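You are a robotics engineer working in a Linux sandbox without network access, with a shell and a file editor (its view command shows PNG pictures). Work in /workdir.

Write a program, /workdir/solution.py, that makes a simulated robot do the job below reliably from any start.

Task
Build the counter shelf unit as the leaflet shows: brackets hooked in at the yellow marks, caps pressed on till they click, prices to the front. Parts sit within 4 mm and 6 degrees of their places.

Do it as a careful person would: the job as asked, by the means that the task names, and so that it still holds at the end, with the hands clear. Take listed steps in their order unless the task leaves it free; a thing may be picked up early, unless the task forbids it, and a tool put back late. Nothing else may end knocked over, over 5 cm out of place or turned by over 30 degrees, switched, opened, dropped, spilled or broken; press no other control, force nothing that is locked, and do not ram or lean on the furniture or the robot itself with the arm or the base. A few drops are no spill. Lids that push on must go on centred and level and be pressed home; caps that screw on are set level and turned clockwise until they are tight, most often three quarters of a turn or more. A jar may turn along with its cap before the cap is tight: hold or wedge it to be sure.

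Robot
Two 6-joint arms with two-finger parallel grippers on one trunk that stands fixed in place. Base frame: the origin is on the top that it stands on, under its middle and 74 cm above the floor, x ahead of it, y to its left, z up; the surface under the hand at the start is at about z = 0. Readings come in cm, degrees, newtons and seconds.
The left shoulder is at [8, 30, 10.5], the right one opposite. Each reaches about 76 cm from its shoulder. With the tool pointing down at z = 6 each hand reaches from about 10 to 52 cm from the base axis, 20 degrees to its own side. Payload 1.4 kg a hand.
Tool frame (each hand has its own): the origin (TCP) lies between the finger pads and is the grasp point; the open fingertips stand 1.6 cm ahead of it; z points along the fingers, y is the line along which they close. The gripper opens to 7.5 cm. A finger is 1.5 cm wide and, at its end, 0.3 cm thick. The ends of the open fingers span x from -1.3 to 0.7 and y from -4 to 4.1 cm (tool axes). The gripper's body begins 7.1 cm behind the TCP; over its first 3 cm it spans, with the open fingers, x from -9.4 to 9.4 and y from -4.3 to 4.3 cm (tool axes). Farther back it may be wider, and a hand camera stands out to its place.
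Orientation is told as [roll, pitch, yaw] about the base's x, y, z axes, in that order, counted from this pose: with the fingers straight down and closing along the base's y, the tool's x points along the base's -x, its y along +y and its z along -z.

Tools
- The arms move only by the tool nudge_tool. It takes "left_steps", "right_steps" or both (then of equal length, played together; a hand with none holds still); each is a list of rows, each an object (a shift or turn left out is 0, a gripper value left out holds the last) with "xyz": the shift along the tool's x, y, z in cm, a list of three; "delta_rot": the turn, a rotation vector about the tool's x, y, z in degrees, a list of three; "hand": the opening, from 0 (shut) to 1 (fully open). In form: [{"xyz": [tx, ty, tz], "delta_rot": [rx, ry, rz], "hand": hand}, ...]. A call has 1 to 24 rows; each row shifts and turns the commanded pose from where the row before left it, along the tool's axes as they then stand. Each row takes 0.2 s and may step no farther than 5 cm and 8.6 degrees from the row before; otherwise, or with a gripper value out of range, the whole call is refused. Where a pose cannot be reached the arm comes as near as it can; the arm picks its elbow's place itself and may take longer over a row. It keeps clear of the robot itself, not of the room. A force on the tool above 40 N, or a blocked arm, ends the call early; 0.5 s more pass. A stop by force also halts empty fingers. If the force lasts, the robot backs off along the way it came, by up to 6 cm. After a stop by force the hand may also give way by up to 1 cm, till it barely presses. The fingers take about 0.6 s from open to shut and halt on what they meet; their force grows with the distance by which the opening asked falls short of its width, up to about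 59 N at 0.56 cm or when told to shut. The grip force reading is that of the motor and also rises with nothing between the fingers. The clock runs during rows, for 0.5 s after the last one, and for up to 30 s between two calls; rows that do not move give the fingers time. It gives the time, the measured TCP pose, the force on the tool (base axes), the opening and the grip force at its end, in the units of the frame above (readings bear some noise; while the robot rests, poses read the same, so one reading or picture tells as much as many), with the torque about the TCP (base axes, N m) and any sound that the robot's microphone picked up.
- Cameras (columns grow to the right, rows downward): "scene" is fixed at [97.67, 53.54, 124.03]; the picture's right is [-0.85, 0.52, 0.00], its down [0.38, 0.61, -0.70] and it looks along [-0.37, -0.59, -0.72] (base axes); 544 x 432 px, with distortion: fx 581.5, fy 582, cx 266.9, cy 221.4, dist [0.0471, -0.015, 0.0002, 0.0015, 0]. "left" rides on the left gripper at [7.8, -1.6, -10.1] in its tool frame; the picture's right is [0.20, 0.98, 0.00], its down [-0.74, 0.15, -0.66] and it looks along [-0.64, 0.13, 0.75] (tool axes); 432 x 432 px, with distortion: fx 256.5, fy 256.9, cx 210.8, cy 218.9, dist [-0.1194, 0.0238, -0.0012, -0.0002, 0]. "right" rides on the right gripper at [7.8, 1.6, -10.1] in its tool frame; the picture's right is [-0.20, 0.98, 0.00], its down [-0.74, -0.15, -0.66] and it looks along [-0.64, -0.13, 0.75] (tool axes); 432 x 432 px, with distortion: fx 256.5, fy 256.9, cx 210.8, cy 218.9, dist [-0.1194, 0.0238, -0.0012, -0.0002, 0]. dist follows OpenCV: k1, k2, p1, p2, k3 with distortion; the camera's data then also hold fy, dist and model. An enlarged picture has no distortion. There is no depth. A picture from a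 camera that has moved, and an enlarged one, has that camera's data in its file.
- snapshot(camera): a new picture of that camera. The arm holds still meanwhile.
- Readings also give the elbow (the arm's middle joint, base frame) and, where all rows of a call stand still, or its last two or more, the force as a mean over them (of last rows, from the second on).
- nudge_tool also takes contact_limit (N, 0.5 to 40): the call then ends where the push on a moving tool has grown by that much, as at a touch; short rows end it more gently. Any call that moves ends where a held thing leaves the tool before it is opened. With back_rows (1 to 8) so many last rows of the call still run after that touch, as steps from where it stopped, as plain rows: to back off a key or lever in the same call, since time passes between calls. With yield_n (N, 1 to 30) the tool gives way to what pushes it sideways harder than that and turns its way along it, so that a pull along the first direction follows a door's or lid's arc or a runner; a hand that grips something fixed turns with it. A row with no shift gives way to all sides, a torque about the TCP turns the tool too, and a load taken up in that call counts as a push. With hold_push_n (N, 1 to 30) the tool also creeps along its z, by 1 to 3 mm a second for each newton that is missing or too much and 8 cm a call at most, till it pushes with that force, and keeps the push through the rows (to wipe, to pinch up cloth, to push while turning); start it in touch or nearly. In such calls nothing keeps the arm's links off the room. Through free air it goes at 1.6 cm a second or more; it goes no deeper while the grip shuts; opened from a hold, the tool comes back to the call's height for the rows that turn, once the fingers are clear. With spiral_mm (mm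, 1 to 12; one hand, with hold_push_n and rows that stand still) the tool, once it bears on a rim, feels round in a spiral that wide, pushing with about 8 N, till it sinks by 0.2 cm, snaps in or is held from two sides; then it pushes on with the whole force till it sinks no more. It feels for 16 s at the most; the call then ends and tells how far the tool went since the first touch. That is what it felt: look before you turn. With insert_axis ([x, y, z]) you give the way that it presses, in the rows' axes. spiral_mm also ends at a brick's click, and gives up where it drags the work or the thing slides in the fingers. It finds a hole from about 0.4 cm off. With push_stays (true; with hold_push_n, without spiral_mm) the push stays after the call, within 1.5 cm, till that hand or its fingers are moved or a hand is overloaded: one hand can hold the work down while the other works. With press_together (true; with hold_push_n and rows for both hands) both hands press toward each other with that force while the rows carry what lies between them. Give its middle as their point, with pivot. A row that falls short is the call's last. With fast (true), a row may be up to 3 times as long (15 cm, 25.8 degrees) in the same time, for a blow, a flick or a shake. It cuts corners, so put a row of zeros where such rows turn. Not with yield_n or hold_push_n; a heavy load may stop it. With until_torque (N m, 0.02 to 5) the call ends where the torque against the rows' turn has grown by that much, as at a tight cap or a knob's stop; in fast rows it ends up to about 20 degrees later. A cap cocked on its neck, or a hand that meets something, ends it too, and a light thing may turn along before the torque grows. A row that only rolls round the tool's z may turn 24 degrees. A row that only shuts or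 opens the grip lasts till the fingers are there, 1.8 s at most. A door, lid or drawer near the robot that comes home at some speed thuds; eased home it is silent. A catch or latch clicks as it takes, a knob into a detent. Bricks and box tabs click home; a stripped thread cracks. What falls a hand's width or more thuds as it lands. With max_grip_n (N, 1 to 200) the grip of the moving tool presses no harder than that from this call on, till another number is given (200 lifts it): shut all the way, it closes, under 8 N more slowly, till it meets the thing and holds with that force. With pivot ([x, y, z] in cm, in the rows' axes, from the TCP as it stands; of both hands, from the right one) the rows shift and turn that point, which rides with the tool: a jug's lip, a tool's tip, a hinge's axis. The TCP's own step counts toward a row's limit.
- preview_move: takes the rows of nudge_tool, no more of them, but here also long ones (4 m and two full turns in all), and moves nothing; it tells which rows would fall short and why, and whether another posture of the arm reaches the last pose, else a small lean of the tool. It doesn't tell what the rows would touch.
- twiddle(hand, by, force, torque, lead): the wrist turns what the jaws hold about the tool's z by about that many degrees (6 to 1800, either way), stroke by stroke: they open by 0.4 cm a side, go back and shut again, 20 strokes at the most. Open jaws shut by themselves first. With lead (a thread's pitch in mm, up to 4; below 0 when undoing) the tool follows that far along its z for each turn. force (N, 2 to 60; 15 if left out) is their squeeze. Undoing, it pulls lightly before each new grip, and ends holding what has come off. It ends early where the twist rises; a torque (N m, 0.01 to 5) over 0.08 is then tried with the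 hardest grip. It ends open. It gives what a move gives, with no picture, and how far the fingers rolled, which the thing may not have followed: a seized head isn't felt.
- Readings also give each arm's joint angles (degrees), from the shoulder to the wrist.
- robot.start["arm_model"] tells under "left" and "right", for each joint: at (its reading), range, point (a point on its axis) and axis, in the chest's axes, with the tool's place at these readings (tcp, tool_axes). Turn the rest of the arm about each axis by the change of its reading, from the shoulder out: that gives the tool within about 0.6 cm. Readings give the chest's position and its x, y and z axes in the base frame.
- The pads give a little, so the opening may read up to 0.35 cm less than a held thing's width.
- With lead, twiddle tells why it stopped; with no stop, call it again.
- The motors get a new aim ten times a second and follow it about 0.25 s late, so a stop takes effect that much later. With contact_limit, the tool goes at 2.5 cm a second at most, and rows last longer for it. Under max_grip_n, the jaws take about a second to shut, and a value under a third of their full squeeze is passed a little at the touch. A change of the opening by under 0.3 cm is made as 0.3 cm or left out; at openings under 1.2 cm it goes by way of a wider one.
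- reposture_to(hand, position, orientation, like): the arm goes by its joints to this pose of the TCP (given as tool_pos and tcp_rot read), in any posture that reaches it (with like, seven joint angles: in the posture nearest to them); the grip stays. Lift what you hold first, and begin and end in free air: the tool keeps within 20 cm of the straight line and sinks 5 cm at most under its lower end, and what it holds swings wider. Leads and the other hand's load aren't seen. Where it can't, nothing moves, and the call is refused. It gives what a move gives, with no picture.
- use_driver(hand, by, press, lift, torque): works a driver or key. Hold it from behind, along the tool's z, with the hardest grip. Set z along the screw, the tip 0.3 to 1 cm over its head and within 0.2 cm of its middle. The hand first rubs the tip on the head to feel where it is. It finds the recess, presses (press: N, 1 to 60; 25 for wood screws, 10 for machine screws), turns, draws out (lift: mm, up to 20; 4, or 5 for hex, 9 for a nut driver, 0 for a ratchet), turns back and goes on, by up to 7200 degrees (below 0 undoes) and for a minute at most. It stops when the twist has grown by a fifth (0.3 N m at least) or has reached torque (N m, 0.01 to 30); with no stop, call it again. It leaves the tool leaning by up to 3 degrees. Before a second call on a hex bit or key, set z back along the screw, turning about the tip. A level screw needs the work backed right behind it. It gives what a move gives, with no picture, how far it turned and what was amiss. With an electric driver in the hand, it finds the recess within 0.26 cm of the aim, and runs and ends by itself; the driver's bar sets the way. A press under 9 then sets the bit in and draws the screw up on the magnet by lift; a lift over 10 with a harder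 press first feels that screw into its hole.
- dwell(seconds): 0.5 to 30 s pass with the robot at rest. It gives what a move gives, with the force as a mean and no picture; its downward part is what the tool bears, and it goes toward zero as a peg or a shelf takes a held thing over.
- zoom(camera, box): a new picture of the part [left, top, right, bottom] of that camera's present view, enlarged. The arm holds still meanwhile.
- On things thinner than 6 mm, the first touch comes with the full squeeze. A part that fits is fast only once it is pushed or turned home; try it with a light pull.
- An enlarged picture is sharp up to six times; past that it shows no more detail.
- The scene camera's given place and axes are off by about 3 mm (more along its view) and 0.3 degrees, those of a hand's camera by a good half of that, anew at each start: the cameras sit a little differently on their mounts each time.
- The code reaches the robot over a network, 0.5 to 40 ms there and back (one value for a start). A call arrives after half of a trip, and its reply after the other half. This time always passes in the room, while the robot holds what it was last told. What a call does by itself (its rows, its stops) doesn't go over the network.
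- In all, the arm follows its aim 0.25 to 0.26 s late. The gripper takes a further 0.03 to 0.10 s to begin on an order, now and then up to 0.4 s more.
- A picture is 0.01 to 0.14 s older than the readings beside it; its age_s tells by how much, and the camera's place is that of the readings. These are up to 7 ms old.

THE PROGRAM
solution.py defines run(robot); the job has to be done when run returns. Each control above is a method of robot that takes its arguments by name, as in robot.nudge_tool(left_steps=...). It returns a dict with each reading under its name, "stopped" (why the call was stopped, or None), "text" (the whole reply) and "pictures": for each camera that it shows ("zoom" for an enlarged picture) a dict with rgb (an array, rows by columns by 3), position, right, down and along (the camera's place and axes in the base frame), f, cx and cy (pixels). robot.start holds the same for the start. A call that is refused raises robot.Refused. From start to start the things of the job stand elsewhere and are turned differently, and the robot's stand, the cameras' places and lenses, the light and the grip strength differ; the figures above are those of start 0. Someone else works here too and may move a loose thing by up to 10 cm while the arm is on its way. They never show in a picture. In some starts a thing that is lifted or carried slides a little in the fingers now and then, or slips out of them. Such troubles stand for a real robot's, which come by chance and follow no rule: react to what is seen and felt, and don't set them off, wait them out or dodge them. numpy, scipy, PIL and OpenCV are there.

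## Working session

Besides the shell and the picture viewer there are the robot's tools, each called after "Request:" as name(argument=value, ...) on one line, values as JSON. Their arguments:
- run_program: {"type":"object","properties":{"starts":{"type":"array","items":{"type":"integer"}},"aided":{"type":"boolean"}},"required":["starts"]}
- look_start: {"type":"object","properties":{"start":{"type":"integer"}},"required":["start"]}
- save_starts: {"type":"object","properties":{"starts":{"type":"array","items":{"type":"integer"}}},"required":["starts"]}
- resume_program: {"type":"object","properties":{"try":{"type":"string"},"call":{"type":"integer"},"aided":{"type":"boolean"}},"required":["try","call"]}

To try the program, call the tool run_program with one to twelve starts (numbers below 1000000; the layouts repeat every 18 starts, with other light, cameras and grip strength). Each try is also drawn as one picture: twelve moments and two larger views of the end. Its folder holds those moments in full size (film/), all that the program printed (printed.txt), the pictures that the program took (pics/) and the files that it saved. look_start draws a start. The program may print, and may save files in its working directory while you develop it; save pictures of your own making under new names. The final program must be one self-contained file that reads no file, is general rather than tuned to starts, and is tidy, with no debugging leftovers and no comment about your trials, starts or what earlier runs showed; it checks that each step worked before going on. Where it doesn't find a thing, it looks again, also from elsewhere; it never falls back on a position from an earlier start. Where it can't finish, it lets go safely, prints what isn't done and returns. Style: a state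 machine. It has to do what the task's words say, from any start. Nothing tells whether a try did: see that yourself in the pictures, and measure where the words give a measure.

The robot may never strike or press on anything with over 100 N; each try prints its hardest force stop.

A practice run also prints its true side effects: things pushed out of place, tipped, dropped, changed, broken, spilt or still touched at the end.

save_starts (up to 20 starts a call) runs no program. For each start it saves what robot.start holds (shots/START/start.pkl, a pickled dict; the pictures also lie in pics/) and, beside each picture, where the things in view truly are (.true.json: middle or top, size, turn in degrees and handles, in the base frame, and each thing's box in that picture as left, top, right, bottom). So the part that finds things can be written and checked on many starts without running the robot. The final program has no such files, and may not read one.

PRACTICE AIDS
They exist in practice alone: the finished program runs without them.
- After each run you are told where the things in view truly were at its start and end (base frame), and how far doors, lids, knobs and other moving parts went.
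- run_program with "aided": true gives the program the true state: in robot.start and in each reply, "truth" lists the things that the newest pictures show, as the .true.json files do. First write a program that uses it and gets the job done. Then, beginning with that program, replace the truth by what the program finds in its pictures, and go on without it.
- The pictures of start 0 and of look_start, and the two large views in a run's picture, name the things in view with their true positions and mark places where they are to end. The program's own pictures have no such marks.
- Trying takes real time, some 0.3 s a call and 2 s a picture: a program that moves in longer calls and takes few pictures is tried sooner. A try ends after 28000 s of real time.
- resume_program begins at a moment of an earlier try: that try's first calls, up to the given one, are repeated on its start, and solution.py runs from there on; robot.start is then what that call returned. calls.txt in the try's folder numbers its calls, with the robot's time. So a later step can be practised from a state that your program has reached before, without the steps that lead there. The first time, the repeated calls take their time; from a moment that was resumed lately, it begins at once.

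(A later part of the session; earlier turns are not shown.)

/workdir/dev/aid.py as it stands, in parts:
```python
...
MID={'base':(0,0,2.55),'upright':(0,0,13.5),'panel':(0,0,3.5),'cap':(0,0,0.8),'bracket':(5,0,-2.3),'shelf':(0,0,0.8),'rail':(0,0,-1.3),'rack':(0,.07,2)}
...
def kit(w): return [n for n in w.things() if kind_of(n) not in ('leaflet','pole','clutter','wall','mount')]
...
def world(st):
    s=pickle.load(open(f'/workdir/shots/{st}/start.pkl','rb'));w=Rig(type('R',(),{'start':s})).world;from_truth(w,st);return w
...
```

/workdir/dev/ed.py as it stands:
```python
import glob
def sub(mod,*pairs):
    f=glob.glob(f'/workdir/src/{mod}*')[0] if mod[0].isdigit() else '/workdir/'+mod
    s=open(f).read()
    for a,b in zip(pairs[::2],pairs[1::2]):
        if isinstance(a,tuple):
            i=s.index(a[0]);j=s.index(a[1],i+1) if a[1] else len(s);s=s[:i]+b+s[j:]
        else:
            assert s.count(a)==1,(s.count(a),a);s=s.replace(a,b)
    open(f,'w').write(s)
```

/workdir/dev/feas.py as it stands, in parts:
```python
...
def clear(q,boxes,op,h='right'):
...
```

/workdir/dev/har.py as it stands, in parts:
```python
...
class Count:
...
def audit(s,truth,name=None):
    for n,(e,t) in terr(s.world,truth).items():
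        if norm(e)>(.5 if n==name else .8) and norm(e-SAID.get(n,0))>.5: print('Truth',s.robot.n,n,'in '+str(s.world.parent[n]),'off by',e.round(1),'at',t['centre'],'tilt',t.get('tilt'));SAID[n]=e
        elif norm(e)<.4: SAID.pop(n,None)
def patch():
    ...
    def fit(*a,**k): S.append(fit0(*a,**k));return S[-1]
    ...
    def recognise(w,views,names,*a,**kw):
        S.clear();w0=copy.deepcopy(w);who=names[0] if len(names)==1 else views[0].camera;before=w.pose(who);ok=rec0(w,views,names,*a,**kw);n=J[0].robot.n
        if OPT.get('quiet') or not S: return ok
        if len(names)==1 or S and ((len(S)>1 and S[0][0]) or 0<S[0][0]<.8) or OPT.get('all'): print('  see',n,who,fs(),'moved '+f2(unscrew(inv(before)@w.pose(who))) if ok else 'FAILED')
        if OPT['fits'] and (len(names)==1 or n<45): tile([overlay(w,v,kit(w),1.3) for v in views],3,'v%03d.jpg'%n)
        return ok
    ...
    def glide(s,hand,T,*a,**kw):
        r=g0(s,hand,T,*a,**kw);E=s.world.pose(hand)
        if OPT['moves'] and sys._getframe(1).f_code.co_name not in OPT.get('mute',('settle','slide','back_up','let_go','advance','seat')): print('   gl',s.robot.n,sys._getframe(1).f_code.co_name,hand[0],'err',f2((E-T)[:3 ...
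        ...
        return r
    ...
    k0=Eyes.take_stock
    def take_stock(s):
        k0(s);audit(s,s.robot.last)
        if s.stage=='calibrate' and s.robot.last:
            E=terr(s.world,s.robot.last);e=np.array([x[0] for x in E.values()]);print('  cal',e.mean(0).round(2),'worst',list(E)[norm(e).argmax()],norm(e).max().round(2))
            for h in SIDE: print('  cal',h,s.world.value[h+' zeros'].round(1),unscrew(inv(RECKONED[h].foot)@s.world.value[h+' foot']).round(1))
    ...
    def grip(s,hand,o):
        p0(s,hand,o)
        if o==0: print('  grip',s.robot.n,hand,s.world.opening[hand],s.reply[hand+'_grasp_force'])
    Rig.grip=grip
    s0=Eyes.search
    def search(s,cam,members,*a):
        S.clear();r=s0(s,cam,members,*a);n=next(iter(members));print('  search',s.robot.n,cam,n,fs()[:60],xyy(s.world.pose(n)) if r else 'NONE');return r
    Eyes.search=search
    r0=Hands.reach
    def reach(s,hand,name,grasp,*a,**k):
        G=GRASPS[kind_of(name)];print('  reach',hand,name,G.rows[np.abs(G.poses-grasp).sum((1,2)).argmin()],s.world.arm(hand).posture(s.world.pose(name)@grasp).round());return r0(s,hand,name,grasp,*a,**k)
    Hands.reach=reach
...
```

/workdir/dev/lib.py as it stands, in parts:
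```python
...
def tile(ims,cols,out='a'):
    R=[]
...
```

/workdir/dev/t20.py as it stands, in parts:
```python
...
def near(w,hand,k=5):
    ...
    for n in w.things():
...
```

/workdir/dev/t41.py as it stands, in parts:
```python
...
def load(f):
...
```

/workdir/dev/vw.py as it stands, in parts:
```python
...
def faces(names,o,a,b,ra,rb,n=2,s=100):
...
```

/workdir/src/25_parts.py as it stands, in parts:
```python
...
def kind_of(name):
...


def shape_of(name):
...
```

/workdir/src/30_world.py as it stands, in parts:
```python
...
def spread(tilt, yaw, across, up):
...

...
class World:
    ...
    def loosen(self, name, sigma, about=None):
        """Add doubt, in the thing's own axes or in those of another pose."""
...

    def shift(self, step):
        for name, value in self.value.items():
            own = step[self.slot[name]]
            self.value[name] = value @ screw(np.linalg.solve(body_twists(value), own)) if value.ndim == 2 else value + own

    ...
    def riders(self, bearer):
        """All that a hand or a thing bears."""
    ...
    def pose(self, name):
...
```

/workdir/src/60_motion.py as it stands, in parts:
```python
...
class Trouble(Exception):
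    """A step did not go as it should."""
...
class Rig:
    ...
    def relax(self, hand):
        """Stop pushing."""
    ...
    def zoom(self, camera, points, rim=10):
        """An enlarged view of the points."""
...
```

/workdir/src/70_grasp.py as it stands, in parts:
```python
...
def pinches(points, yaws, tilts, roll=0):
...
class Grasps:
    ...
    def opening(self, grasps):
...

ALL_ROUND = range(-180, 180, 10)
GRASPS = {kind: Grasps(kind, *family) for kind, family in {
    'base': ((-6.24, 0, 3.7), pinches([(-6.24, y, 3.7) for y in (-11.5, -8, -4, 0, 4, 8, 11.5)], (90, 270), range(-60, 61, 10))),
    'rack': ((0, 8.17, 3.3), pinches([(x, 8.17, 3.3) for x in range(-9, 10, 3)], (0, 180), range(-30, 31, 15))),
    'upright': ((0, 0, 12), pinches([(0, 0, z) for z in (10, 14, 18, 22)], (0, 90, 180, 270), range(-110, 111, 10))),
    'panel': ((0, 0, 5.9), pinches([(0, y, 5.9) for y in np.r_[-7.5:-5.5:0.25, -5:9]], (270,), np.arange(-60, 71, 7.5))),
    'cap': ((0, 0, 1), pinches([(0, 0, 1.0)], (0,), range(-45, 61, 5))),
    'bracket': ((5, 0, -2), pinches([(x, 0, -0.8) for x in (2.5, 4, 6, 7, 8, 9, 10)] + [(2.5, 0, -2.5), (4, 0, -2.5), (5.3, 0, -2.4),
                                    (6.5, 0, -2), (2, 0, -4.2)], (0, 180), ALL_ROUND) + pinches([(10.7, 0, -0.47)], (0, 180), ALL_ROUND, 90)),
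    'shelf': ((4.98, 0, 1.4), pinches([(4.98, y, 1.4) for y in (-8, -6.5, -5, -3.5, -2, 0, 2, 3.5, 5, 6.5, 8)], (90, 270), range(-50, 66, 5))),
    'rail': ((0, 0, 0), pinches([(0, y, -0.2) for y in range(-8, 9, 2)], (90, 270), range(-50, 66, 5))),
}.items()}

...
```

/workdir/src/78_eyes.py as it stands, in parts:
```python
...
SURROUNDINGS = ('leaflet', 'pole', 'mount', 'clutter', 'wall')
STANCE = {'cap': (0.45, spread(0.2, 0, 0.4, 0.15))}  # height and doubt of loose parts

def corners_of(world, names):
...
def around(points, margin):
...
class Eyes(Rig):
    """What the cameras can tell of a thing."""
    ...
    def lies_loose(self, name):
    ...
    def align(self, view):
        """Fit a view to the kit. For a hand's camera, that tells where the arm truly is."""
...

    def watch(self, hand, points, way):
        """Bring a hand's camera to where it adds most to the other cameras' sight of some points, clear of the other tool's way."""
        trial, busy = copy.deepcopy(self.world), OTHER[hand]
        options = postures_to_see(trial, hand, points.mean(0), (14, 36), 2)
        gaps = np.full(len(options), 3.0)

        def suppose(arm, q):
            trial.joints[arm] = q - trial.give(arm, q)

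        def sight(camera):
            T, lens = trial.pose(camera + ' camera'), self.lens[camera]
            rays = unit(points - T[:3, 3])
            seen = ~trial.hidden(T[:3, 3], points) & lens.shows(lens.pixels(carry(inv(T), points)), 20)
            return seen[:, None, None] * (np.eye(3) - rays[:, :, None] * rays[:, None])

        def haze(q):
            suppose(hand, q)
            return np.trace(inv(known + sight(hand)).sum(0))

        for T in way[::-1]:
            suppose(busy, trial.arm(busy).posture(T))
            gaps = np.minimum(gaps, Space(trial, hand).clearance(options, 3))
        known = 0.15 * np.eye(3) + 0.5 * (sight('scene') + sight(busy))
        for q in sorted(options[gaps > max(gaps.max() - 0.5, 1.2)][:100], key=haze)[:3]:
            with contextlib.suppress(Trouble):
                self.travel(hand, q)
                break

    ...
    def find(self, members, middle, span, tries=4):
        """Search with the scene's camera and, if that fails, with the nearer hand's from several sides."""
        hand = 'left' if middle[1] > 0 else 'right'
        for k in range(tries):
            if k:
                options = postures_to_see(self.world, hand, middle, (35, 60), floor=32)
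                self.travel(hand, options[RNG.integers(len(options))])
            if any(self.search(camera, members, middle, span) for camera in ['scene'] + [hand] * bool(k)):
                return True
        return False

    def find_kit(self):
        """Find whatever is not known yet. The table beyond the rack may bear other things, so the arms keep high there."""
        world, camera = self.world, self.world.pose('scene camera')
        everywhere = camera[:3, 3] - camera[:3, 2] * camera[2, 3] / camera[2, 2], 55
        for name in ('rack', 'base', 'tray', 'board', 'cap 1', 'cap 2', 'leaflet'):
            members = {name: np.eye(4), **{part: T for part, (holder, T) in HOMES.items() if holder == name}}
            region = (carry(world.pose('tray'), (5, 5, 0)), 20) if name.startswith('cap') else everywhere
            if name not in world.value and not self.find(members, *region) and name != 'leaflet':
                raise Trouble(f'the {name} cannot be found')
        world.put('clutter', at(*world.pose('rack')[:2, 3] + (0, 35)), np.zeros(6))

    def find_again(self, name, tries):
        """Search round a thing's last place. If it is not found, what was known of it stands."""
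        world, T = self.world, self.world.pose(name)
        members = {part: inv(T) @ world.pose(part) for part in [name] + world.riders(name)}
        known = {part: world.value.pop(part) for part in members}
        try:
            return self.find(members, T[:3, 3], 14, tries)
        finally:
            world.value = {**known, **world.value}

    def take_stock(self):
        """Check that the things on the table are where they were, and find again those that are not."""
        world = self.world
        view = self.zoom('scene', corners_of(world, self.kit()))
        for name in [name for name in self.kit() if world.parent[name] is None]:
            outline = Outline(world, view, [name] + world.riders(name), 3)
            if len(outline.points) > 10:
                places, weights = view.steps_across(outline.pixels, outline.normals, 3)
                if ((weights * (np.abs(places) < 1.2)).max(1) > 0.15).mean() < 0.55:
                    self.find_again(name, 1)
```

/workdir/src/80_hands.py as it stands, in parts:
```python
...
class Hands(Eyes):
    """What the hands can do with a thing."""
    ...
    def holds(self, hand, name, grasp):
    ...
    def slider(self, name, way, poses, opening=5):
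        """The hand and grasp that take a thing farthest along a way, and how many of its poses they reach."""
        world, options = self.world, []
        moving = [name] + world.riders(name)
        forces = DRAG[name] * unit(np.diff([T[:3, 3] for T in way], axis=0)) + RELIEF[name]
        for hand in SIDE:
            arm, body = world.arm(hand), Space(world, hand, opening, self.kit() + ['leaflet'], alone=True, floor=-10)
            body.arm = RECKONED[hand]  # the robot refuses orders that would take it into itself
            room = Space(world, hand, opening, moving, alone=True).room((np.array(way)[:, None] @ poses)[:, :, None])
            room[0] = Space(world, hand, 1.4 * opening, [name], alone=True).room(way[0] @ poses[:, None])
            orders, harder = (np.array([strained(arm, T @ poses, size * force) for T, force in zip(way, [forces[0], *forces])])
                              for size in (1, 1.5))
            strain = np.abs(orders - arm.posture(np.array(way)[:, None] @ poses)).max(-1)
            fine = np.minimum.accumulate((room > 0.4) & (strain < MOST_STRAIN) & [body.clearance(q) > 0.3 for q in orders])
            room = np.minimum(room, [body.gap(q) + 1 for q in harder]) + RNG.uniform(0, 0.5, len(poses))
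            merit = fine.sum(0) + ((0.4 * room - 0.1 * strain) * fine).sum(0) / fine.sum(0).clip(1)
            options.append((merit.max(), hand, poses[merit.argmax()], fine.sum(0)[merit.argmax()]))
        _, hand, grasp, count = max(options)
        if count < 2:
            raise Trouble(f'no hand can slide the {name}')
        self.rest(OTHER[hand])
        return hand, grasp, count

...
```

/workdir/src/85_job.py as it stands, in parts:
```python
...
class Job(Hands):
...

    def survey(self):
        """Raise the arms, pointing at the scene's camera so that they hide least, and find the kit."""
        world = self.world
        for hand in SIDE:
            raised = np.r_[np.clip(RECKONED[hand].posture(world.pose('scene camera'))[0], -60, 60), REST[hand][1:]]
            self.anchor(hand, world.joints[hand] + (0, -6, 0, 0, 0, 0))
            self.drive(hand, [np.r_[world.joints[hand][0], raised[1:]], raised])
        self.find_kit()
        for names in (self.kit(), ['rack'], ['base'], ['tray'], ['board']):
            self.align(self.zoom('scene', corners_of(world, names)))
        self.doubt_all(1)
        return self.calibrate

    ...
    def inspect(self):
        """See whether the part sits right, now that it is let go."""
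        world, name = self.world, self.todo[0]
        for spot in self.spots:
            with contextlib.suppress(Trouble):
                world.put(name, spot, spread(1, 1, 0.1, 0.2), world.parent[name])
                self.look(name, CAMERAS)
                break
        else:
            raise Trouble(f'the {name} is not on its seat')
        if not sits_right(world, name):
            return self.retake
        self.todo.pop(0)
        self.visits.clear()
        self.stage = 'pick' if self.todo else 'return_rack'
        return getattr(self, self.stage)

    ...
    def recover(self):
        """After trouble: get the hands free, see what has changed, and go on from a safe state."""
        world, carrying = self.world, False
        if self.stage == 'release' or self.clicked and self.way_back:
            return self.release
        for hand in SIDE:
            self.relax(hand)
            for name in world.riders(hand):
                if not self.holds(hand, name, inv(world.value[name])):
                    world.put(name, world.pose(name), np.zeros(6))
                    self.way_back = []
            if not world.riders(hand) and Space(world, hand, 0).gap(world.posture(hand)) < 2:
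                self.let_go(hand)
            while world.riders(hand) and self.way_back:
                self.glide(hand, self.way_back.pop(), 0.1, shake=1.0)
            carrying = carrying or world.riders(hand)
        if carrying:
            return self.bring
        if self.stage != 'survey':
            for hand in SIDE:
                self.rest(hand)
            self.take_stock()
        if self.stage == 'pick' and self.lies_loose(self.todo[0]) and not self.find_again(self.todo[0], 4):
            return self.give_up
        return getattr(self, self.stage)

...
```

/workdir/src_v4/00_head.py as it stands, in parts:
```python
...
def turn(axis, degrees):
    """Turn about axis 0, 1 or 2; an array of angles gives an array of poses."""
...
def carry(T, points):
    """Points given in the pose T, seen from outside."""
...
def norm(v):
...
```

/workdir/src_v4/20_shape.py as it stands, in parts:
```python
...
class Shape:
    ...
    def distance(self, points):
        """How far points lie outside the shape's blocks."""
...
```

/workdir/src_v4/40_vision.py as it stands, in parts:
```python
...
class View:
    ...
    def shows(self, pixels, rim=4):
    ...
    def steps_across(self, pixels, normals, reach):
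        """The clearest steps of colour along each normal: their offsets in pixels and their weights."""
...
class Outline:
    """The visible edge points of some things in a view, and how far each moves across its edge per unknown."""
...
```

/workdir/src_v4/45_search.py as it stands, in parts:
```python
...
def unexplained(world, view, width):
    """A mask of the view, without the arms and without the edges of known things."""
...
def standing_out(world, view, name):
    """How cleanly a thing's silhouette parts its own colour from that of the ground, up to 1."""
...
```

View /workdir/tmp/a.png

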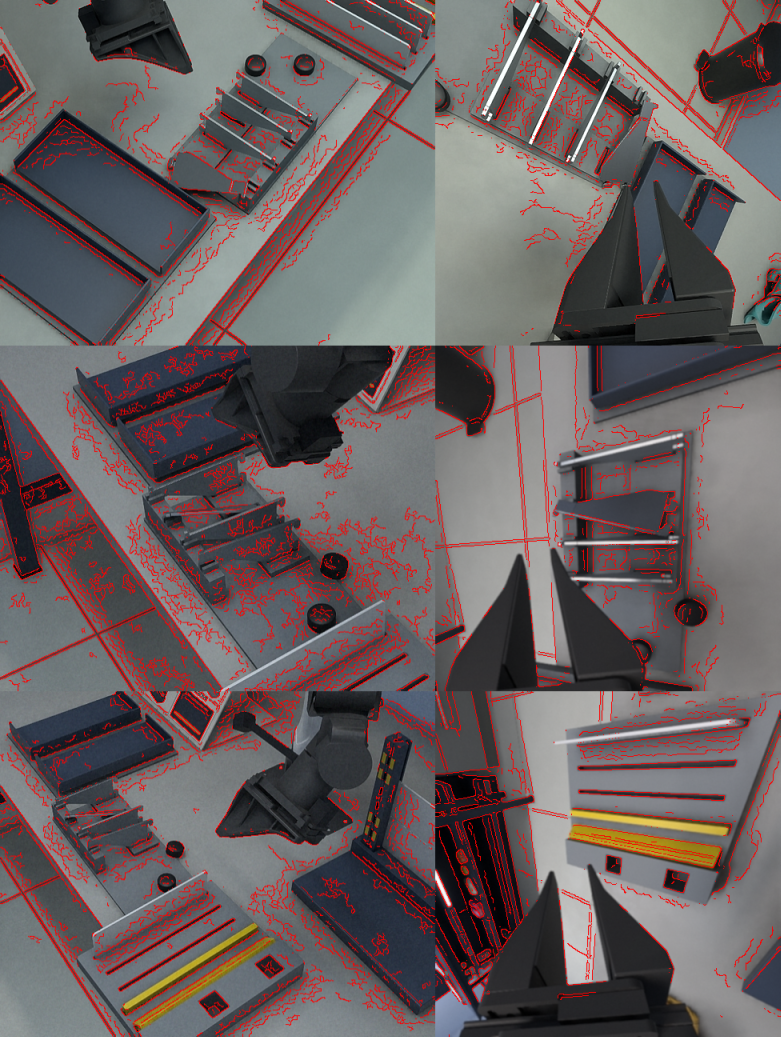

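```bash
cd /workdir && cat >> src/45_search.py <<'E'


def edge_distances(world, view, point):
    """For twelve directions, how far each pixel lies from an unexplained edge that runs that way, in cm at the point's distance."""
    scale = view.focal[0] / norm(world.pose(view.camera)[:3, 3] - point)
    image = cv2.GaussianBlur(view.image, (0, 0), 0.8)
    dx, dy = (cv2.Sobel(image, cv2.CV_32F, *order) / (view.grain + 0.003 * image) for order in ((1, 0), (0, 1)))
    edges = cv2.Canny(np.int16(dx), np.int16(dy), 10, 22, L2gradient=True) * unexplained(world, view, 0.1 * scale + 1) > 0
    angles = np.angle(((dx + 1j * dy) ** 2).sum(2))
    masks = [edges & (np.cos(angles - k * np.pi / 6) < -0.85) for k in range(12)]
    return np.array([cv2.distanceTransform(np.uint8(~mask), cv2.DIST_L2, 3) for mask in masks]) / scale


def jostled(poses, middle, degrees, shifts):
    """The poses, turned at random about a point of theirs and shifted at random."""
    turns = Rotation.from_rotvec(degrees * RNG.normal(size=(len(poses), 3)), degrees=True).as_matrix()
    moved = np.array(poses)
    moved[:, :3, :3] = poses[:, :3, :3] @ turns
    moved[:, :3, 3] += (poses - moved)[:, :3, :3] @ middle + shifts * RNG.normal(size=(len(poses), 3))
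    return moved


def fallen_poses(world, views, name, near, span, count=10):
    """Scores and poses for a part that may lie any way up, within about the span of the pose near."""
    shape = shape_of(name)
    k = RNG.choice(len(shape.points), 70, replace=False)
    maps = [edge_distances(world, view, near[:3, 3]) for view in views]
    swing = 115 / np.sqrt(norm(shape.high - shape.low) ** 2 - (shape.high - shape.low) ** 2)  # degrees that move its corners by a cm

    def score(poses, width):
        lowest = (poses[:, 2, :3] @ shape.corners.T).min(1) + poses[:, 2, 3]
        total = -0.3 * np.maximum(np.abs(lowest - 2) - 2.3, 0)
        for view, distances in zip(views, maps):
            seen = (inv(world.pose(view.camera)) @ poses).transpose(0, 2, 1).astype(np.float32)
            points, tangents, first, second = (np.float32(v[k]) @ seen[:, :3, :3] for v in (shape.points, shape.tangents, *shape.faces.swapaxes(0, 1)))
            points += seen[:, 3:, :3]
            first, second = ((face * points).sum(2) < 0 for face in (first, second))
            pixels = view.pixels(points)
            run = (view.pixels(points + 0.1 * tangents) - pixels) @ (1, 1j)
            x, y = np.moveaxis(pixels.round().clip(0, view.size - 1).astype(int), 2, 0)
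            met = view.shows(pixels) / (1 + (distances[np.round(np.angle(run) * 12 / np.pi).astype(int) % 12, y, x] / width) ** 2)
            weights = np.where(shape.rounded[k], first != second, first | second) * np.abs(run)
            total += (weights * met).sum(1) / (weights.sum(1) + 1e-6) / len(views)
        return total

    sizes = span * RNG.uniform(0.03, 0.6, (20, 10000, 1))
    poses = [jostled(np.tile(near, (len(size), 1, 1)), shape.middle, size * swing, size * (1, 1, 0.6)) for size in sizes]
    poses = np.concatenate([batch[np.argsort(score(batch, 0.7))[-12:]] for batch in poses])
    for width in (0.7, 0.6, 0.5, 0.4, 0.3, 0.25, 0.2, 0.15):
        poses = jostled(np.repeat(poses, 50, 0), shape.middle, 0.7 * width * swing, 0.7 * width)
        scores = score(poses, width)
        best = 50 * np.arange(len(poses) // 50) + scores.reshape(-1, 50).argmax(1)
        poses, scores = poses[best], scores[best]
    return distinct(zip(scores, poses), name, count, 1)
E
cat > /tmp/e.py <<'E'
import sys;sys.path.insert(0,'/workdir/dev')
from ed import sub
sub('45',("    poses, marks = [], shape_of","def standing_out"),"    return distinct(found, name, count, 2.5)\n\n\n",
"def likely_poses(",'''def distinct(found, name, count, apart):
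    """The best of some scored poses of a thing, none of which is nearly another."""
    poses, marks = [], shape_of(name).middle if name.startswith('cap') else shape_of(name).bounds
    for score, T in sorted(found, key=lambda item: -item[0]):
        if len(poses) < count and all(np.max(norm(carry(T, marks) - carry(other, marks))) > apart for _, other in poses):
            poses.append((score, T))
    return poses


def likely_poses(''')
E
python /tmp/e.py
cat > dev/t42.py <<'E'
from t41 import *
import sys
for f in sorted(glob.glob('/workdir/runs/0[56]*/d0*.pkl'))[int(sys.argv[1])::2]:
    d=load(f);name=d['name'];o=d['origin']
    t=min(d['truth'],key=lambda t:norm(carry(o,MID[kind_of(name)])-t['centre']))
    for w,views in d['rec'][:1]:
        t0=time.process_time();R=[]
        for s,T in fallen_poses(w,views,name,o,10):
            tr=copy.deepcopy(w);tr.put(name,T,np.zeros(6));tr.loosen(name,spread(2,2,.2,.2),T@at(*shape_of(name).middle))
            sh=fit(tr,views,[name])[0];E=tr.pose(name)
            R.append((sh+s,s,sh,norm(carry(E,MID[kind_of(name)])-t['centre']),np.degrees(np.arccos(E[2,2]))))
        R.sort(reverse=True);print(f[14:17],f[-7:-4],name,t['tilt'],'%.0fs'%(time.process_time()-t0),*['| %.2f %.2f e%.1f t%.0f'%r[1:] for r in R[:3]],flush=True)
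E
(python dev/t42.py 0 > /tmp/o0 2>&1 & python dev/t42.py 1 > /tmp/o1 2>&1; wait); sort /tmp/o0 /tmp/o1
```

```text
059 193 bracket 1 5 14s | 0.61 0.93 e0.2 t4 | 0.56 0.92 e0.4 t9 | 0.58 0.89 e0.6 t12
059 214 shelf 1 0 15s | 0.62 0.96 e0.3 t0 | 0.70 0.89 e0.7 t4 | 0.61 0.96 e0.4 t0
059 235 panel 3 5 15s | 0.61 0.97 e0.2 t5 | 0.53 0.96 e0.3 t4
059 262 upright 1 0 16s | 0.52 0.94 e0.1 t0 | 0.52 0.77 e1.6 t0 | 0.50 0.79 e2.4 t0
060 354 panel 1 0 16s | 0.63 0.93 e3.2 t53 | 0.63 0.92 e3.4 t48 | 0.61 0.93 e3.9 t53
060 376 bracket 2 1 16s | 0.70 0.95 e0.2 t0 | 0.66 0.95 e0.3 t1 | 0.63 0.96 e0.3 t1
060 401 cap 1 0 15s | 0.94 0.99 e0.2 t5
060 427 shelf 2 0 16s | 0.65 0.97 e0.3 t1 | 0.61 0.97 e0.3 t1 | 0.56 0.97 e0.3 t1
060 449 bracket 4 95 15s | 0.59 0.97 e0.2 t95 | 0.55 0.96 e0.2 t98 | 0.51 0.79 e1.3 t66
061 508 panel 3 0 14s | 0.66 0.90 e0.8 t10 | 0.59 0.95 e0.3 t4 | 0.60 0.93 e0.4 t5
061 531 bracket 1 5 14s | 0.62 0.91 e0.1 t5 | 0.63 0.83 e0.5 t13 | 0.57 0.82 e0.5 t13
061 555 cap 2 15 16s | 0.94 0.98 e0.1 t15
061 578 bracket 3 54 16s | 0.66 0.99 e0.2 t53 | 0.59 0.98 e0.2 t53 | 0.56 0.93 e3.9 t3
061 602 rail 2 45 18s | 0.67 0.99 e0.8 t33 | 0.81 0.82 e0.6 t28 | 0.64 0.93 e0.9 t152
062 591 rail 1 0 18s | 0.75 0.96 e0.4 t11 | 0.63 0.98 e0.4 t11 | 0.67 0.93 e0.7 t8
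062 615 bracket 1 0 16s | 0.60 0.94 e0.2 t1 | 0.51 0.93 e0.1 t1
062 640 bracket 3 6 17s | 0.75 0.92 e0.2 t5 | 0.64 0.97 e0.3 t5 | 0.63 0.94 e0.3 t5
062 680 cap 1 0 16s | 0.92 0.99 e0.3 t4
```

```bash
cd /workdir && cat > dev/t42.py <<'E'
from t41 import *
import sys
O=[]
for f in sorted(glob.glob('/workdir/runs/0[56]*/d0*.pkl'))[int(sys.argv[1])::2]:
    d=load(f);name=d['name'];o=d['origin']
    t=min(d['truth'],key=lambda t:norm(carry(o,MID[kind_of(name)])-t['centre']))
    for w,views in d['rec']:
        R=[];maps=[edge_distances(w,v,o[:3,3]) for v in views]
        for s,T in [(0,o)]+fallen_poses(w,views,name,o,10):
            tr=copy.deepcopy(w);tr.put(name,T,np.zeros(6));tr.loosen(name,spread(2,2,.2,.2)*(1 if s else .5),T@at(*shape_of(name).middle))
            sh=fit(tr,views,[name])[0];E=tr.pose(name);sv=[]
            for v,m in zip(views,maps):
                ol=Outline(tr,v,[name],3);x,y=ol.pixels.round().astype(int).T
                sv.append((1/(1+(m[np.round(np.angle(ol.normals@(1j,-1))*12/np.pi).astype(int)%12,y,x]/.15)**2)).sum()/(len(x)+10))
            R.append((s,sh,np.mean(sv),np.mean([standing_out(tr,v,name) for v in views]),norm(carry(E,MID[kind_of(name)])-t['centre']),abs(np.degrees(np.arccos(E[2,2]))-t['tilt'])))
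        O.append((f[14:17]+f[-7:-4]+name,np.array(R)))
pickle.dump(O,open(f'/workdir/tmp/hunt{sys.argv[1]}.pkl','wb'))
E
(python dev/t42.py 0 > /tmp/o0 2>&1 & python dev/t42.py 1 > /tmp/o1 2>&1; wait); cat /tmp/o0 /tmp/o1
cat > dev/t43.py <<'E'
import pickle,numpy as np
O=sorted(sum([pickle.load(open(f'/workdir/tmp/hunt{k}.pkl','rb')) for k in(0,1)],[]),key=lambda x:x[0])
for n,R in O:
    b=R[1:][(R[1:,0]+R[1:,1]).argmax()];f=lambda r:'%.2f %.2f %.2f %.2f e%.1f t%.0f'%tuple(r)
    print(n,'|',f(R[0])[5:],'|',f(b))
E
python dev/t43.py
```

```text
059193bracket 1 | 0.91 0.59 0.17 e0.1 t1 | 0.56 0.91 0.58 0.35 e0.4 t4
059193bracket 1 | 0.86 0.53 0.30 e0.0 t1 | 0.54 0.81 0.54 0.30 e0.1 t0
059214shelf 1 | 0.96 0.67 0.48 e0.4 t0 | 0.62 0.96 0.67 0.48 e0.3 t0
059214shelf 1 | 0.91 0.69 0.59 e0.4 t1 | 0.68 0.91 0.69 0.59 e0.3 t1
059235panel 3 | 0.96 0.63 0.41 e0.1 t0 | 0.62 0.97 0.62 0.42 e0.2 t0
059235panel 3 | 0.97 0.58 0.40 e0.2 t1 | 0.64 0.96 0.55 0.43 e0.1 t0
059262upright 1 | 0.97 0.62 0.62 e0.1 t0 | 0.57 0.94 0.63 0.63 e0.1 t0
059262upright 1 | 0.97 0.69 0.60 e0.1 t0 | 0.53 0.97 0.69 0.60 e0.1 t0
060354panel 1 | 0.97 0.49 0.38 e0.1 t1 | 0.64 0.95 0.54 0.31 e8.6 t35
060354panel 1 | 0.97 0.54 0.34 e0.1 t0 | 0.60 0.98 0.40 0.70 e2.3 t43
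060376bracket 2 | 0.95 0.67 0.33 e0.4 t1 | 0.68 0.94 0.69 0.33 e0.2 t1
060376bracket 2 | 0.93 0.71 0.39 e0.3 t0 | 0.74 0.94 0.71 0.39 e0.2 t0
060401cap 1 | 0.99 0.74 0.90 e0.2 t1 | 0.93 0.99 0.72 0.90 e0.2 t5
060401cap 1 | 0.99 0.74 0.92 e0.2 t3 | 0.98 0.99 0.73 0.92 e0.2 t4
060427shelf 2 | 0.97 0.69 0.50 e0.3 t1 | 0.63 0.97 0.69 0.50 e0.3 t1
060427shelf 2 | 0.99 0.66 0.44 e0.3 t2 | 0.56 0.99 0.65 0.44 e0.3 t2
060449bracket 4 | 0.55 0.22 0.46 e1.9 t93 | 0.57 0.96 0.58 0.22 e0.2 t0
060449bracket 4 | 0.61 0.19 0.40 e2.0 t93 | 0.58 0.99 0.59 0.42 e0.2 t0
061508panel 3 | 0.92 0.65 0.15 e0.2 t0 | 0.69 0.87 0.58 0.05 e0.7 t10
061508panel 3 | 0.95 0.70 0.03 e0.1 t1 | 0.72 0.95 0.68 0.08 e0.2 t3
061531bracket 1 | 0.91 0.64 0.24 e0.1 t1 | 0.60 0.91 0.64 0.24 e0.1 t0
061531bracket 1 | 0.93 0.57 0.37 e0.1 t2 | 0.63 0.97 0.60 0.37 e0.0 t0
061555cap 2 | 0.47 0.27 0.63 e0.8 t12 | 0.88 0.98 0.66 0.92 e0.1 t0
061555cap 2 | 0.41 0.21 0.54 e0.9 t12 | 0.90 0.99 0.72 0.91 e0.1 t1
061578bracket 3 | 0.47 0.29 0.27 e1.2 t53 | 0.69 0.98 0.72 0.27 e0.2 t1
061578bracket 3 | 0.55 0.29 0.25 e1.1 t51 | 0.64 0.97 0.70 0.24 e0.2 t1
061602rail 2 | 0.78 0.57 0.53 e1.1 t45 | 0.83 0.81 0.78 0.85 e0.6 t17
061602rail 2 | 0.87 0.61 0.66 e1.2 t44 | 0.65 0.92 0.66 0.72 e1.4 t27
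062591rail 1 | 0.97 0.74 0.40 e0.2 t1 | 0.74 0.95 0.64 0.53 e0.9 t18
062591rail 1 | 0.96 0.79 0.38 e0.2 t0 | 0.83 0.99 0.86 0.44 e0.2 t6
062615bracket 1 | 0.91 0.61 0.48 e0.2 t1 | 0.59 0.95 0.62 0.48 e0.2 t1
062615bracket 1 | 0.98 0.70 0.44 e0.2 t1 | 0.73 0.99 0.70 0.44 e0.2 t1
062640bracket 3 | 0.96 0.72 0.39 e0.3 t1 | 0.73 0.97 0.70 0.51 e0.2 t1
062640bracket 3 | 0.98 0.68 0.44 e0.3 t1 | 0.67 0.97 0.68 0.44 e0.3 t0
062680cap 1 | 0.99 0.72 0.89 e0.3 t2 | 0.96 0.99 0.73 0.90 e0.3 t4
062680cap 1 | 0.99 0.68 0.89 e0.3 t2 | 0.93 0.99 0.70 0.90 e0.3 t3
```

```bash
cd /workdir && cat > /tmp/e.py <<'E'
import sys;sys.path.insert(0,'/workdir/dev')
from ed import sub
sub('30',"    def shift(self, step):",'''    @contextlib.contextmanager
    def without(self, names):
        """Leave some things out for a while. What was known of them stands, unless they are taken up anew meanwhile."""
        known = {name: self.value.pop(name) for name in names if name in self.value}
        try:
            yield
        finally:
            self.value = {**known, **self.value}

    def shift(self, step):''')
sub('45',"        total = -0.3 * np.maximum(np.abs(lowest - 2) - 2.3, 0)\n","        total = -0.3 * np.abs(lowest - lowest.clip(-0.3, carry(near, shape.corners)[:, 2].min() + 4))\n",
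("            points, tangents, first, second =","            pixels = view.pixels(points)"),'''            points, tangents, first, second = (np.float32(vectors[k]) @ seen[:, :3, :3]
                                               for vectors in (shape.points, shape.tangents, *shape.faces.swapaxes(0, 1)))
            points += seen[:, 3:, :3]
            first, second = ((face * points).sum(2) < 0 for face in (first, second))
''',
"    return distinct(zip(scores, poses), name, count, 1)",'''    if len(shape.planes) == 1:  # a plain solid looks the same when turned over: take it to have turned least
        flips = at(*shape.middle) @ np.array([at(), turn(0, 180), turn(1, 180), turn(2, 180)]) @ at(*-shape.middle)
        poses = [max(T @ flips, key=lambda flipped: (flipped * near)[:3, :3].sum()) for T in poses]
    return distinct(zip(scores, poses), name, count, 1)''')
sub('78',"def watch(self, hand, points, way):","def watch(self, hand, points, way, distances=(14, 36)):",
"points.mean(0), (14, 36), 2)","points.mean(0), distances, 2)",
"inv(known + sight(hand))","inv(known + 0.5 * sight('scene') + sight(hand))",
"0.5 * (sight('scene') + sight(busy))","0.5 * sight(busy)",
("            if any(self.search(camera","        return False"),'''            with self.world.without(members):
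                if any(self.search(camera, members, middle, span) for camera in ['scene'] + [hand] * bool(k)):
                    return True
''',
("    def find_again(","    def take_stock("),'''    def find_part(self, name):
        """Find a part where it last was or, any way up, round that place, looking from ever farther away."""
        world, last = self.world, self.world.pose(name)
        corners, hand = corners_of(world, [name]), 'left' if last[1, 3] > 0 else 'right'
        for span in (8, 11, 16, 25):
            self.watch(hand, corners, [world.pose(OTHER[hand])], (18 + span, 32 + span))
            views = [self.zoom(camera, around(corners, 0.7 * span)) for camera in ('scene', hand)]
            with world.without([name]):
                for view in views:
                    self.align(view)
            if recognise(world, views, [name], doubt=lambda: world.loosen(name, spread(1, 1, 0.1, 0.1)), need=0.88):
                return True
            with world.without([name]):
                trials = []
                for score, T in fallen_poses(world, views, name, last, span):
                    trial = copy.deepcopy(world)
                    trial.put(name, T, spread(2, 2, 0.2, 0.2))
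                    trials.append((score + fit(trial, views, [name])[0], trial))
                merit, trial = max(trials, key=lambda item: item[0])
                if merit > 1.4:
                    vars(world).update(vars(trial))
                    world.loosen(name, spread(2, 1, 0.1, 0.1))
                    return True
        return False

''',
("    def take_stock(",None),'''    def take_stock(self):
        """Check that the things that stand on the table are where they were, and search round about for those that are not."""
        world = self.world
        view = self.zoom('scene', corners_of(world, self.kit()))
        for name in [name for name in self.kit() if name in STANDING and world.parent[name] is None]:
            members = {part: inv(world.pose(name)) @ world.pose(part) for part in [name] + world.riders(name)}
            outline = Outline(world, view, members, 3)
            if len(outline.points) > 10:
                places, weights = view.steps_across(outline.pixels, outline.normals, 3)
                if ((weights * (np.abs(places) < 1.2)).max(1) > 0.15).mean() < 0.55:
                    self.find(members, world.pose(name)[:3, 3], 14, tries=1)
''',
"        for name in ('rack', 'base', 'tray', 'board', 'cap 1', 'cap 2', 'leaflet'):","        for name in (*STANDING, 'leaflet'):",
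"STANCE = {","STANDING = ('rack', 'base', 'tray', 'board', 'cap 1', 'cap 2')\nSTANCE = {")
sub('70',"np.arange(-60, 71, 7.5))),","np.arange(-60, 71, 7.5))\n              + pinches([(0, 0, 3.5)], (0, 180), FACE_ON, 90)),",
"(90, 270), range(-50, 66, 5))),\n}","(90, 270), range(-50, 66, 5))\n             + pinches([(0, y, -1.3) for y in (-5, 0, 5)], (0, 180), FACE_ON, 90)),\n}",
"ALL_ROUND = range(-180, 180, 10)\n","ALL_ROUND = range(-180, 180, 10)\nFACE_ON = (-120, -105, -90, -75, -60, 60, 75, 90, 105, 120)  # for a part that lies flat\n")
sub('85',("        for hand in SIDE:\n            self.relax(hand)\n            for name in world.riders","            if not world.riders(hand) and"),'''        for hand in SIDE:
            self.relax(hand)
            for name in world.riders(hand):
                if not self.holds(hand, name, inv(world.value[name])):
                    if self.way_back:
                        return self.release
                    self.lose(name)
''',
"self.stage == 'pick' and self.lies_loose(self.todo[0]) and not self.find_again(self.todo[0], 4)","self.stage == 'pick' and not self.find_part(self.todo[0])",
"""        else:
            raise Trouble(f'the {name} is not on its seat')""","""        else:
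            if self.visits['inspect'] > 1:
                self.lose(name)
            raise Trouble(f'the {name} is not on its seat')""",
"    def survey(self):",'''    def lose(self, name):
        """Take a part to have fallen back to where it was picked up, if it was over that place, or else straight down."""
        world, T, self.stage = self.world, self.world.pose(name), 'pick'
        below = carry(T, shape_of(name).middle) - np.outer(np.arange(80), UP)
        gaps = [shape_of(other).distance(carry(inv(world.pose(other)), below)) for other in self.kit() if other != name]
        fall = np.argmax(np.min([below[:, 2], *gaps], 0) < 1)
        world.put(name, self.origin if norm((T - self.origin)[:2, 3]) < 3 else at(z=-fall) @ T, np.zeros(6))

    def survey(self):''')
sub('dev/har.py',"    r0=Hands.reach\n","""    fp0=Eyes.find_part
    def find_part(s,n):
        S.clear();r=fp0(s,n);T=s.world.pose(n);print('Find',s.robot.n,n,r,fs()[:60],carry(T,MID[kind_of(n)]).round(1),'tilt %.0f'%np.degrees(np.arccos(min(T[2,2],1))));audit(s,s.robot.truth.get(s.robot.n-1,[]),n);return r
    Eyes.find_part=find_part
    r0=Hands.reach
""")
E
python /tmp/e.py
cat >> dev/drops.py <<'E'
def slips(names,seed=0,high=(.8,1.5)):
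    """emulate a slip-out in the lift, once for each named part"""
    left=list(names);g0=Rig.settle;rng=np.random.default_rng(seed)
    def settle(s,hand,T,*a,**k):
        if sys._getframe(1).f_code.co_name=='pick' and s.todo[0] in left:
            n=s.todo[0];left.remove(n);h=LIFT[kind_of(n)]*(rng.uniform(*high)-1);s.glide(hand,at(*rng.normal(size=2)*.3,h)@T)
            s.grip(hand,s.world.opening[hand]+1.3)
            if kind_of(n)!='upright': s.grip(hand,0)
            raise Trouble('emulated slip %.1f'%h)
        return g0(s,hand,T,*a,**k)
    Rig.settle=settle
E
./sol "at='pick'" "from drops import slips
slips(['panel 1','panel 3','cap 1','bracket 1','bracket 2','shelf 1','rail 1','bracket 3','bracket 4','rail 2'],int(time.time()))"
```

```text
(no output)
```

Request:
run_program(starts=[145,146,147,148], aided=true)

```text
start 145: the program ran to its end; ended at 2580 s after 1688 calls; force stops 0; side effects: none; picture: runs/063_start145/film.png
truly, at the start (base frame, cm): shelf unit base middle [25.8, -36.4, 2.6], turned -1.0 degrees; slotted upright middle [43.5, -2.3, 13.9], turned 91.0 degrees; back panel middle [41.7, -19.4, 3.9], turned -179.0 degrees; back panel middle [41.7, -16.1, 3.9], turned -179.0 degrees; back panel middle [41.6, -12.8, 3.9], turned -179.0 degrees; shelf bracket middle [50.0, -48.5, 3.5], turned 88.0 degrees; shelf bracket middle [50.1, -44.3, 3.5], turned 88.0 degrees; small shelf middle [41.5, -71.7, 2.3], turned 180.0 degrees; price rail middle [41.6, -9.5, 1.7], turned -179.0 degrees; shelf bracket middle [50.3, -40.1, 3.5], turned 88.0 degrees; shelf bracket middle [50.4, -35.9, 3.5], turned 88.0 degrees; small shelf middle [41.5, -59.3, 2.3], turned -180.0 degrees; price rail middle [41.6,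 -6.3, 1.7], turned -179.0 degrees; post cap middle [52.6, -30.4, 1.3], turned 88.0 degrees; post cap middle [48.8, -25.7, 1.3], turned 88.0 degrees; yellow t-shirt middle [39.2, 35.6, 3.2], its own corners (two of the hem, then the upper outer ends) [[47.1, 36.0, 0.1], [39.9, 35.2, 0.1], [34.3, 45.4, 0.1], [44.7, 27.9, 0.1]], the middle of its top edge [30.8, 37.9, 0.5], 20% lying open
truly, at the end (base frame, cm): shelf unit base middle [18.9, -0.2, 2.6], turned 88.0 degrees; slotted upright middle [13.1, 10.9, 14.1], turned 88.0 degrees; slotted upright middle [12.5, -11.0, 14.1], turned 88.0 degrees; back panel middle [12.1, 0.0, 22.6], turned -91.0 degrees; back panel middle [12.0, 0.0, 15.6], turned -92.0 degrees; back panel middle [11.9, 0.0, 8.6], turned -92.0 degrees; shelf bracket middle [19.4, 10.7, 8.5], turned 88.0 degrees; shelf bracket middle [18.9, -11.2, 20.5], turned 89.0 degrees; small shelf middle [19.3, 0.0, 23.6], turned 88.0 degrees; price rail middle [28.4, 16.6, 1.3], turned 159.0 degrees; shelf bracket middle [19.5, 10.8, 20.5], turned 89.0 degrees; shelf bracket middle [18.8, -11.2, 8.5], turned 88.0 degrees; small shelf middle [19.4, -0.2, 11.6], turned 88.0 degrees; price rail middle [24.4, -0.5, 12.9], turned 88.0 degrees; post cap middle [12.6, -11.0, 27.4], turned -162.0 degrees; post cap middle [13.2, 10.9, 27.4], turned -97.0 degrees

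start 146: the program ran to its end; ended at 2345 s after 1537 calls; force stops 0; side effects: none; picture: runs/063_start146/film.png
truly, at the start (base frame, cm): shelf unit base middle [27.8, -26.5, 2.6], turned 90.0 degrees; slotted upright middle [38.5, 8.2, 13.9], turned 90.0 degrees; slotted upright middle [28.5, 8.2, 13.9], turned 90.0 degrees; back panel middle [36.5, -8.9, 3.9], turned 180.0 degrees; back panel middle [36.5, -5.6, 3.9], turned 180.0 degrees; back panel middle [36.5, -2.3, 3.9], turned 180.0 degrees; shelf bracket middle [45.9, -38.2, 3.5], turned 90.0 degrees; shelf bracket middle [45.9, -34.0, 3.5], turned 90.0 degrees; small shelf middle [35.7, -61.7, 2.3], turned -180.0 degrees; price rail middle [36.5, 1.0, 1.7], turned -180.0 degrees; shelf bracket middle [45.9, -29.8, 3.5], turned 90.0 degrees; shelf bracket middle [45.9, -25.6, 3.5], turned 90.0 degrees; small shelf middle [35.7, -49.3, 2.3], turned -180.0 degrees; price rail middle [36.5, 4.2, 1.7], turned -180.0 degrees; post cap middle [47.9, -20.0, 1.3], turned 90.0 degrees; post cap middle [43.9, -15.5, 1.3], turned 90.0 degrees
truly, at the end (base frame, cm): shelf unit base middle [18.4, -0.8, 2.6], turned 91.0 degrees; slotted upright middle [12.5, -11.9, 14.1], turned 91.0 degrees; slotted upright middle [12.1, 10.1, 14.1], turned 91.0 degrees; back panel middle [11.7, -1.0, 22.6], turned -89.0 degrees; back panel middle [11.6, -1.0, 15.6], turned -89.0 degrees; back panel middle [11.5, -0.9, 8.6], turned -89.0 degrees; shelf bracket middle [18.5, 10.3, 20.5], turned 91.0 degrees; shelf bracket middle [18.4, 10.2, 8.5], turned 91.0 degrees; small shelf middle [18.8, -0.5, 23.6], turned 91.0 degrees; price rail middle [24.4, -0.3, 24.5], turned 91.0 degrees;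 shelf bracket middle [19.0, -11.9, 20.5], turned 90.0 degrees; shelf bracket middle [18.8, -11.8, 8.5], turned 91.0 degrees; small shelf middle [18.9, -0.8, 11.6], turned 91.0 degrees; price rail middle [23.9, -0.8, 12.9], turned 91.0 degrees; post cap middle [12.2, 10.1, 27.4], turned 26.0 degrees; post cap middle [12.7, -11.9, 27.4], turned 33.0 degrees

start 147: the program ran to its end; ended at 1138 s after 655 calls; force stops 0; side effects: none; picture: runs/063_start147/film.png
truly, at the start (base frame, cm): shelf unit base middle [22.8, -41.5, 2.6], turned 90.0 degrees; slotted upright middle [33.5, -6.8, 13.9], turned 90.0 degrees; slotted upright middle [23.5, -6.8, 13.9], turned 90.0 degrees; back panel middle [31.5, -23.9, 3.9], turned 180.0 degrees; back panel middle [31.5, -20.6, 3.9], turned 180.0 degrees; back panel middle [31.5, -17.3, 3.9], turned 180.0 degrees; shelf bracket middle [40.9, -53.2, 3.5], turned 90.0 degrees; shelf bracket middle [40.9, -49.0, 3.5], turned 90.0 degrees; small shelf middle [31.5, -76.7, 2.3], turned 180.0 degrees; price rail middle [31.5, -14.0, 1.7], turned -180.0 degrees; shelf bracket middle [40.9, -44.8, 3.5], turned 90.0 degrees; shelf bracket middle [40.9, -40.6, 3.5], turned 90.0 degrees; small shelf middle [31.5, -64.3, 2.3], turned -180.0 degrees; price rail middle [31.5, -10.8, 1.7], turned -180.0 degrees; post cap middle [34.8, -35.4, 1.3], turned -147.0 degrees; post cap middle [40.7, -29.4, 1.3], turned 137.0 degrees
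truly, at the end (base frame, cm): shelf unit base middle [13.9, -0.3, 2.6], turned 90.0 degrees; slotted upright middle [7.8, 10.7, 14.1], turned 90.0 degrees; slotted upright middle [7.7, -11.3, 14.1], turned 90.0 degrees; back panel middle [47.6, -25.8, 2.2], turned -172.0 degrees; back panel middle [6.9, -0.3, 15.6], turned -90.0 degrees; back panel middle [6.9, -0.3, 8.6], turned -90.0 degrees; shelf bracket middle [40.9, -53.2, 3.5], turned 90.0 degrees; shelf bracket middle [40.9, -49.0, 3.5], turned 90.0 degrees; small shelf middle [31.5, -76.7, 2.3], turned 180.0 degrees; price rail middle [46.2, -12.7, 1.7], turned -172.0 degrees; shelf bracket middle [40.9, -44.8, 3.5], turned 90.0 degrees; shelf bracket middle [40.9, -40.6, 3.5], turned 90.0 degrees; small shelf middle [31.5, -64.3, 2.3], turned -180.0 degrees; price rail middle [45.7, -9.5, 1.7], turned -172.0 degrees; post cap middle [34.8, -35.4, 1.3], turned -147.0 degrees; post cap middle [40.7, -29.4, 1.3], turned 137.0 degrees

start 148: the program ran to its end; ended at 2339 s after 1533 calls; force stops 0; side effects: none; picture: runs/063_start148/film.png
truly, at the start (base frame, cm): shelf unit base middle [27.8, -31.5, 2.6], turned 90.0 degrees; slotted upright middle [38.5, 3.2, 13.9], turned 90.0 degrees; slotted upright middle [28.5, 3.2, 13.9], turned 90.0 degrees; back panel middle [36.5, -13.9, 3.9], turned 180.0 degrees; back panel middle [36.5, -10.6, 3.9], turned 180.0 degrees; back panel middle [36.5, -7.3, 3.9], turned 180.0 degrees; shelf bracket middle [45.0, -43.1, 3.5], turned 88.0 degrees; shelf bracket middle [45.2, -38.9, 3.5], turned 88.0 degrees; small shelf middle [36.5, -66.7, 2.3], turned 180.0 degrees; price rail middle [36.5, -4.0, 1.7], turned -180.0 degrees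; shelf bracket middle [45.3, -34.7, 3.5], turned 88.0 degrees; shelf bracket middle [45.5, -30.5, 3.5], turned 88.0 degrees; small shelf middle [36.5, -54.3, 2.3], turned -180.0 degrees; price rail middle [36.5, -0.8, 1.7], turned -180.0 degrees; post cap middle [44.4, -24.9, 1.3], turned -18.0 degrees; post cap middle [43.9, -20.3, 1.3], turned 88.0 degrees
truly, at the end (base frame, cm): shelf unit base middle [18.3, -0.4, 2.6], turned 88.0 degrees; slotted upright middle [11.9, -11.2, 14.1], turned 88.0 degrees; slotted upright middle [12.5, 10.7, 14.1], turned 88.0 degrees; back panel middle [11.5, -0.2, 22.6], turned -92.0 degrees; back panel middle [11.4, -0.2, 15.6], turned -92.0 degrees; back panel middle [11.3, -0.2, 8.6], turned -92.0 degrees; shelf bracket middle [18.9, 10.5, 20.5], turned 88.0 degrees; shelf bracket middle [18.8, 10.6, 8.5], turned 88.0 degrees; small shelf middle [19.0, -0.4, 23.6], turned 88.0 degrees; price rail middle [24.1, -0.2, 24.9], turned 88.0 degrees; shelf bracket middle [18.3, -11.4, 20.5], turned 88.0 degrees; shelf bracket middle [18.2, -11.4, 8.5], turned 88.0 degrees; small shelf middle [18.9, -0.5, 11.6], turned 88.0 degrees; price rail middle [23.9, -0.7, 12.9], turned 88.0 degrees; post cap middle [12.7, 10.7, 27.4], turned 84.0 degrees; post cap middle [12.0, -11.3, 27.4], turned 160.0 degrees
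```

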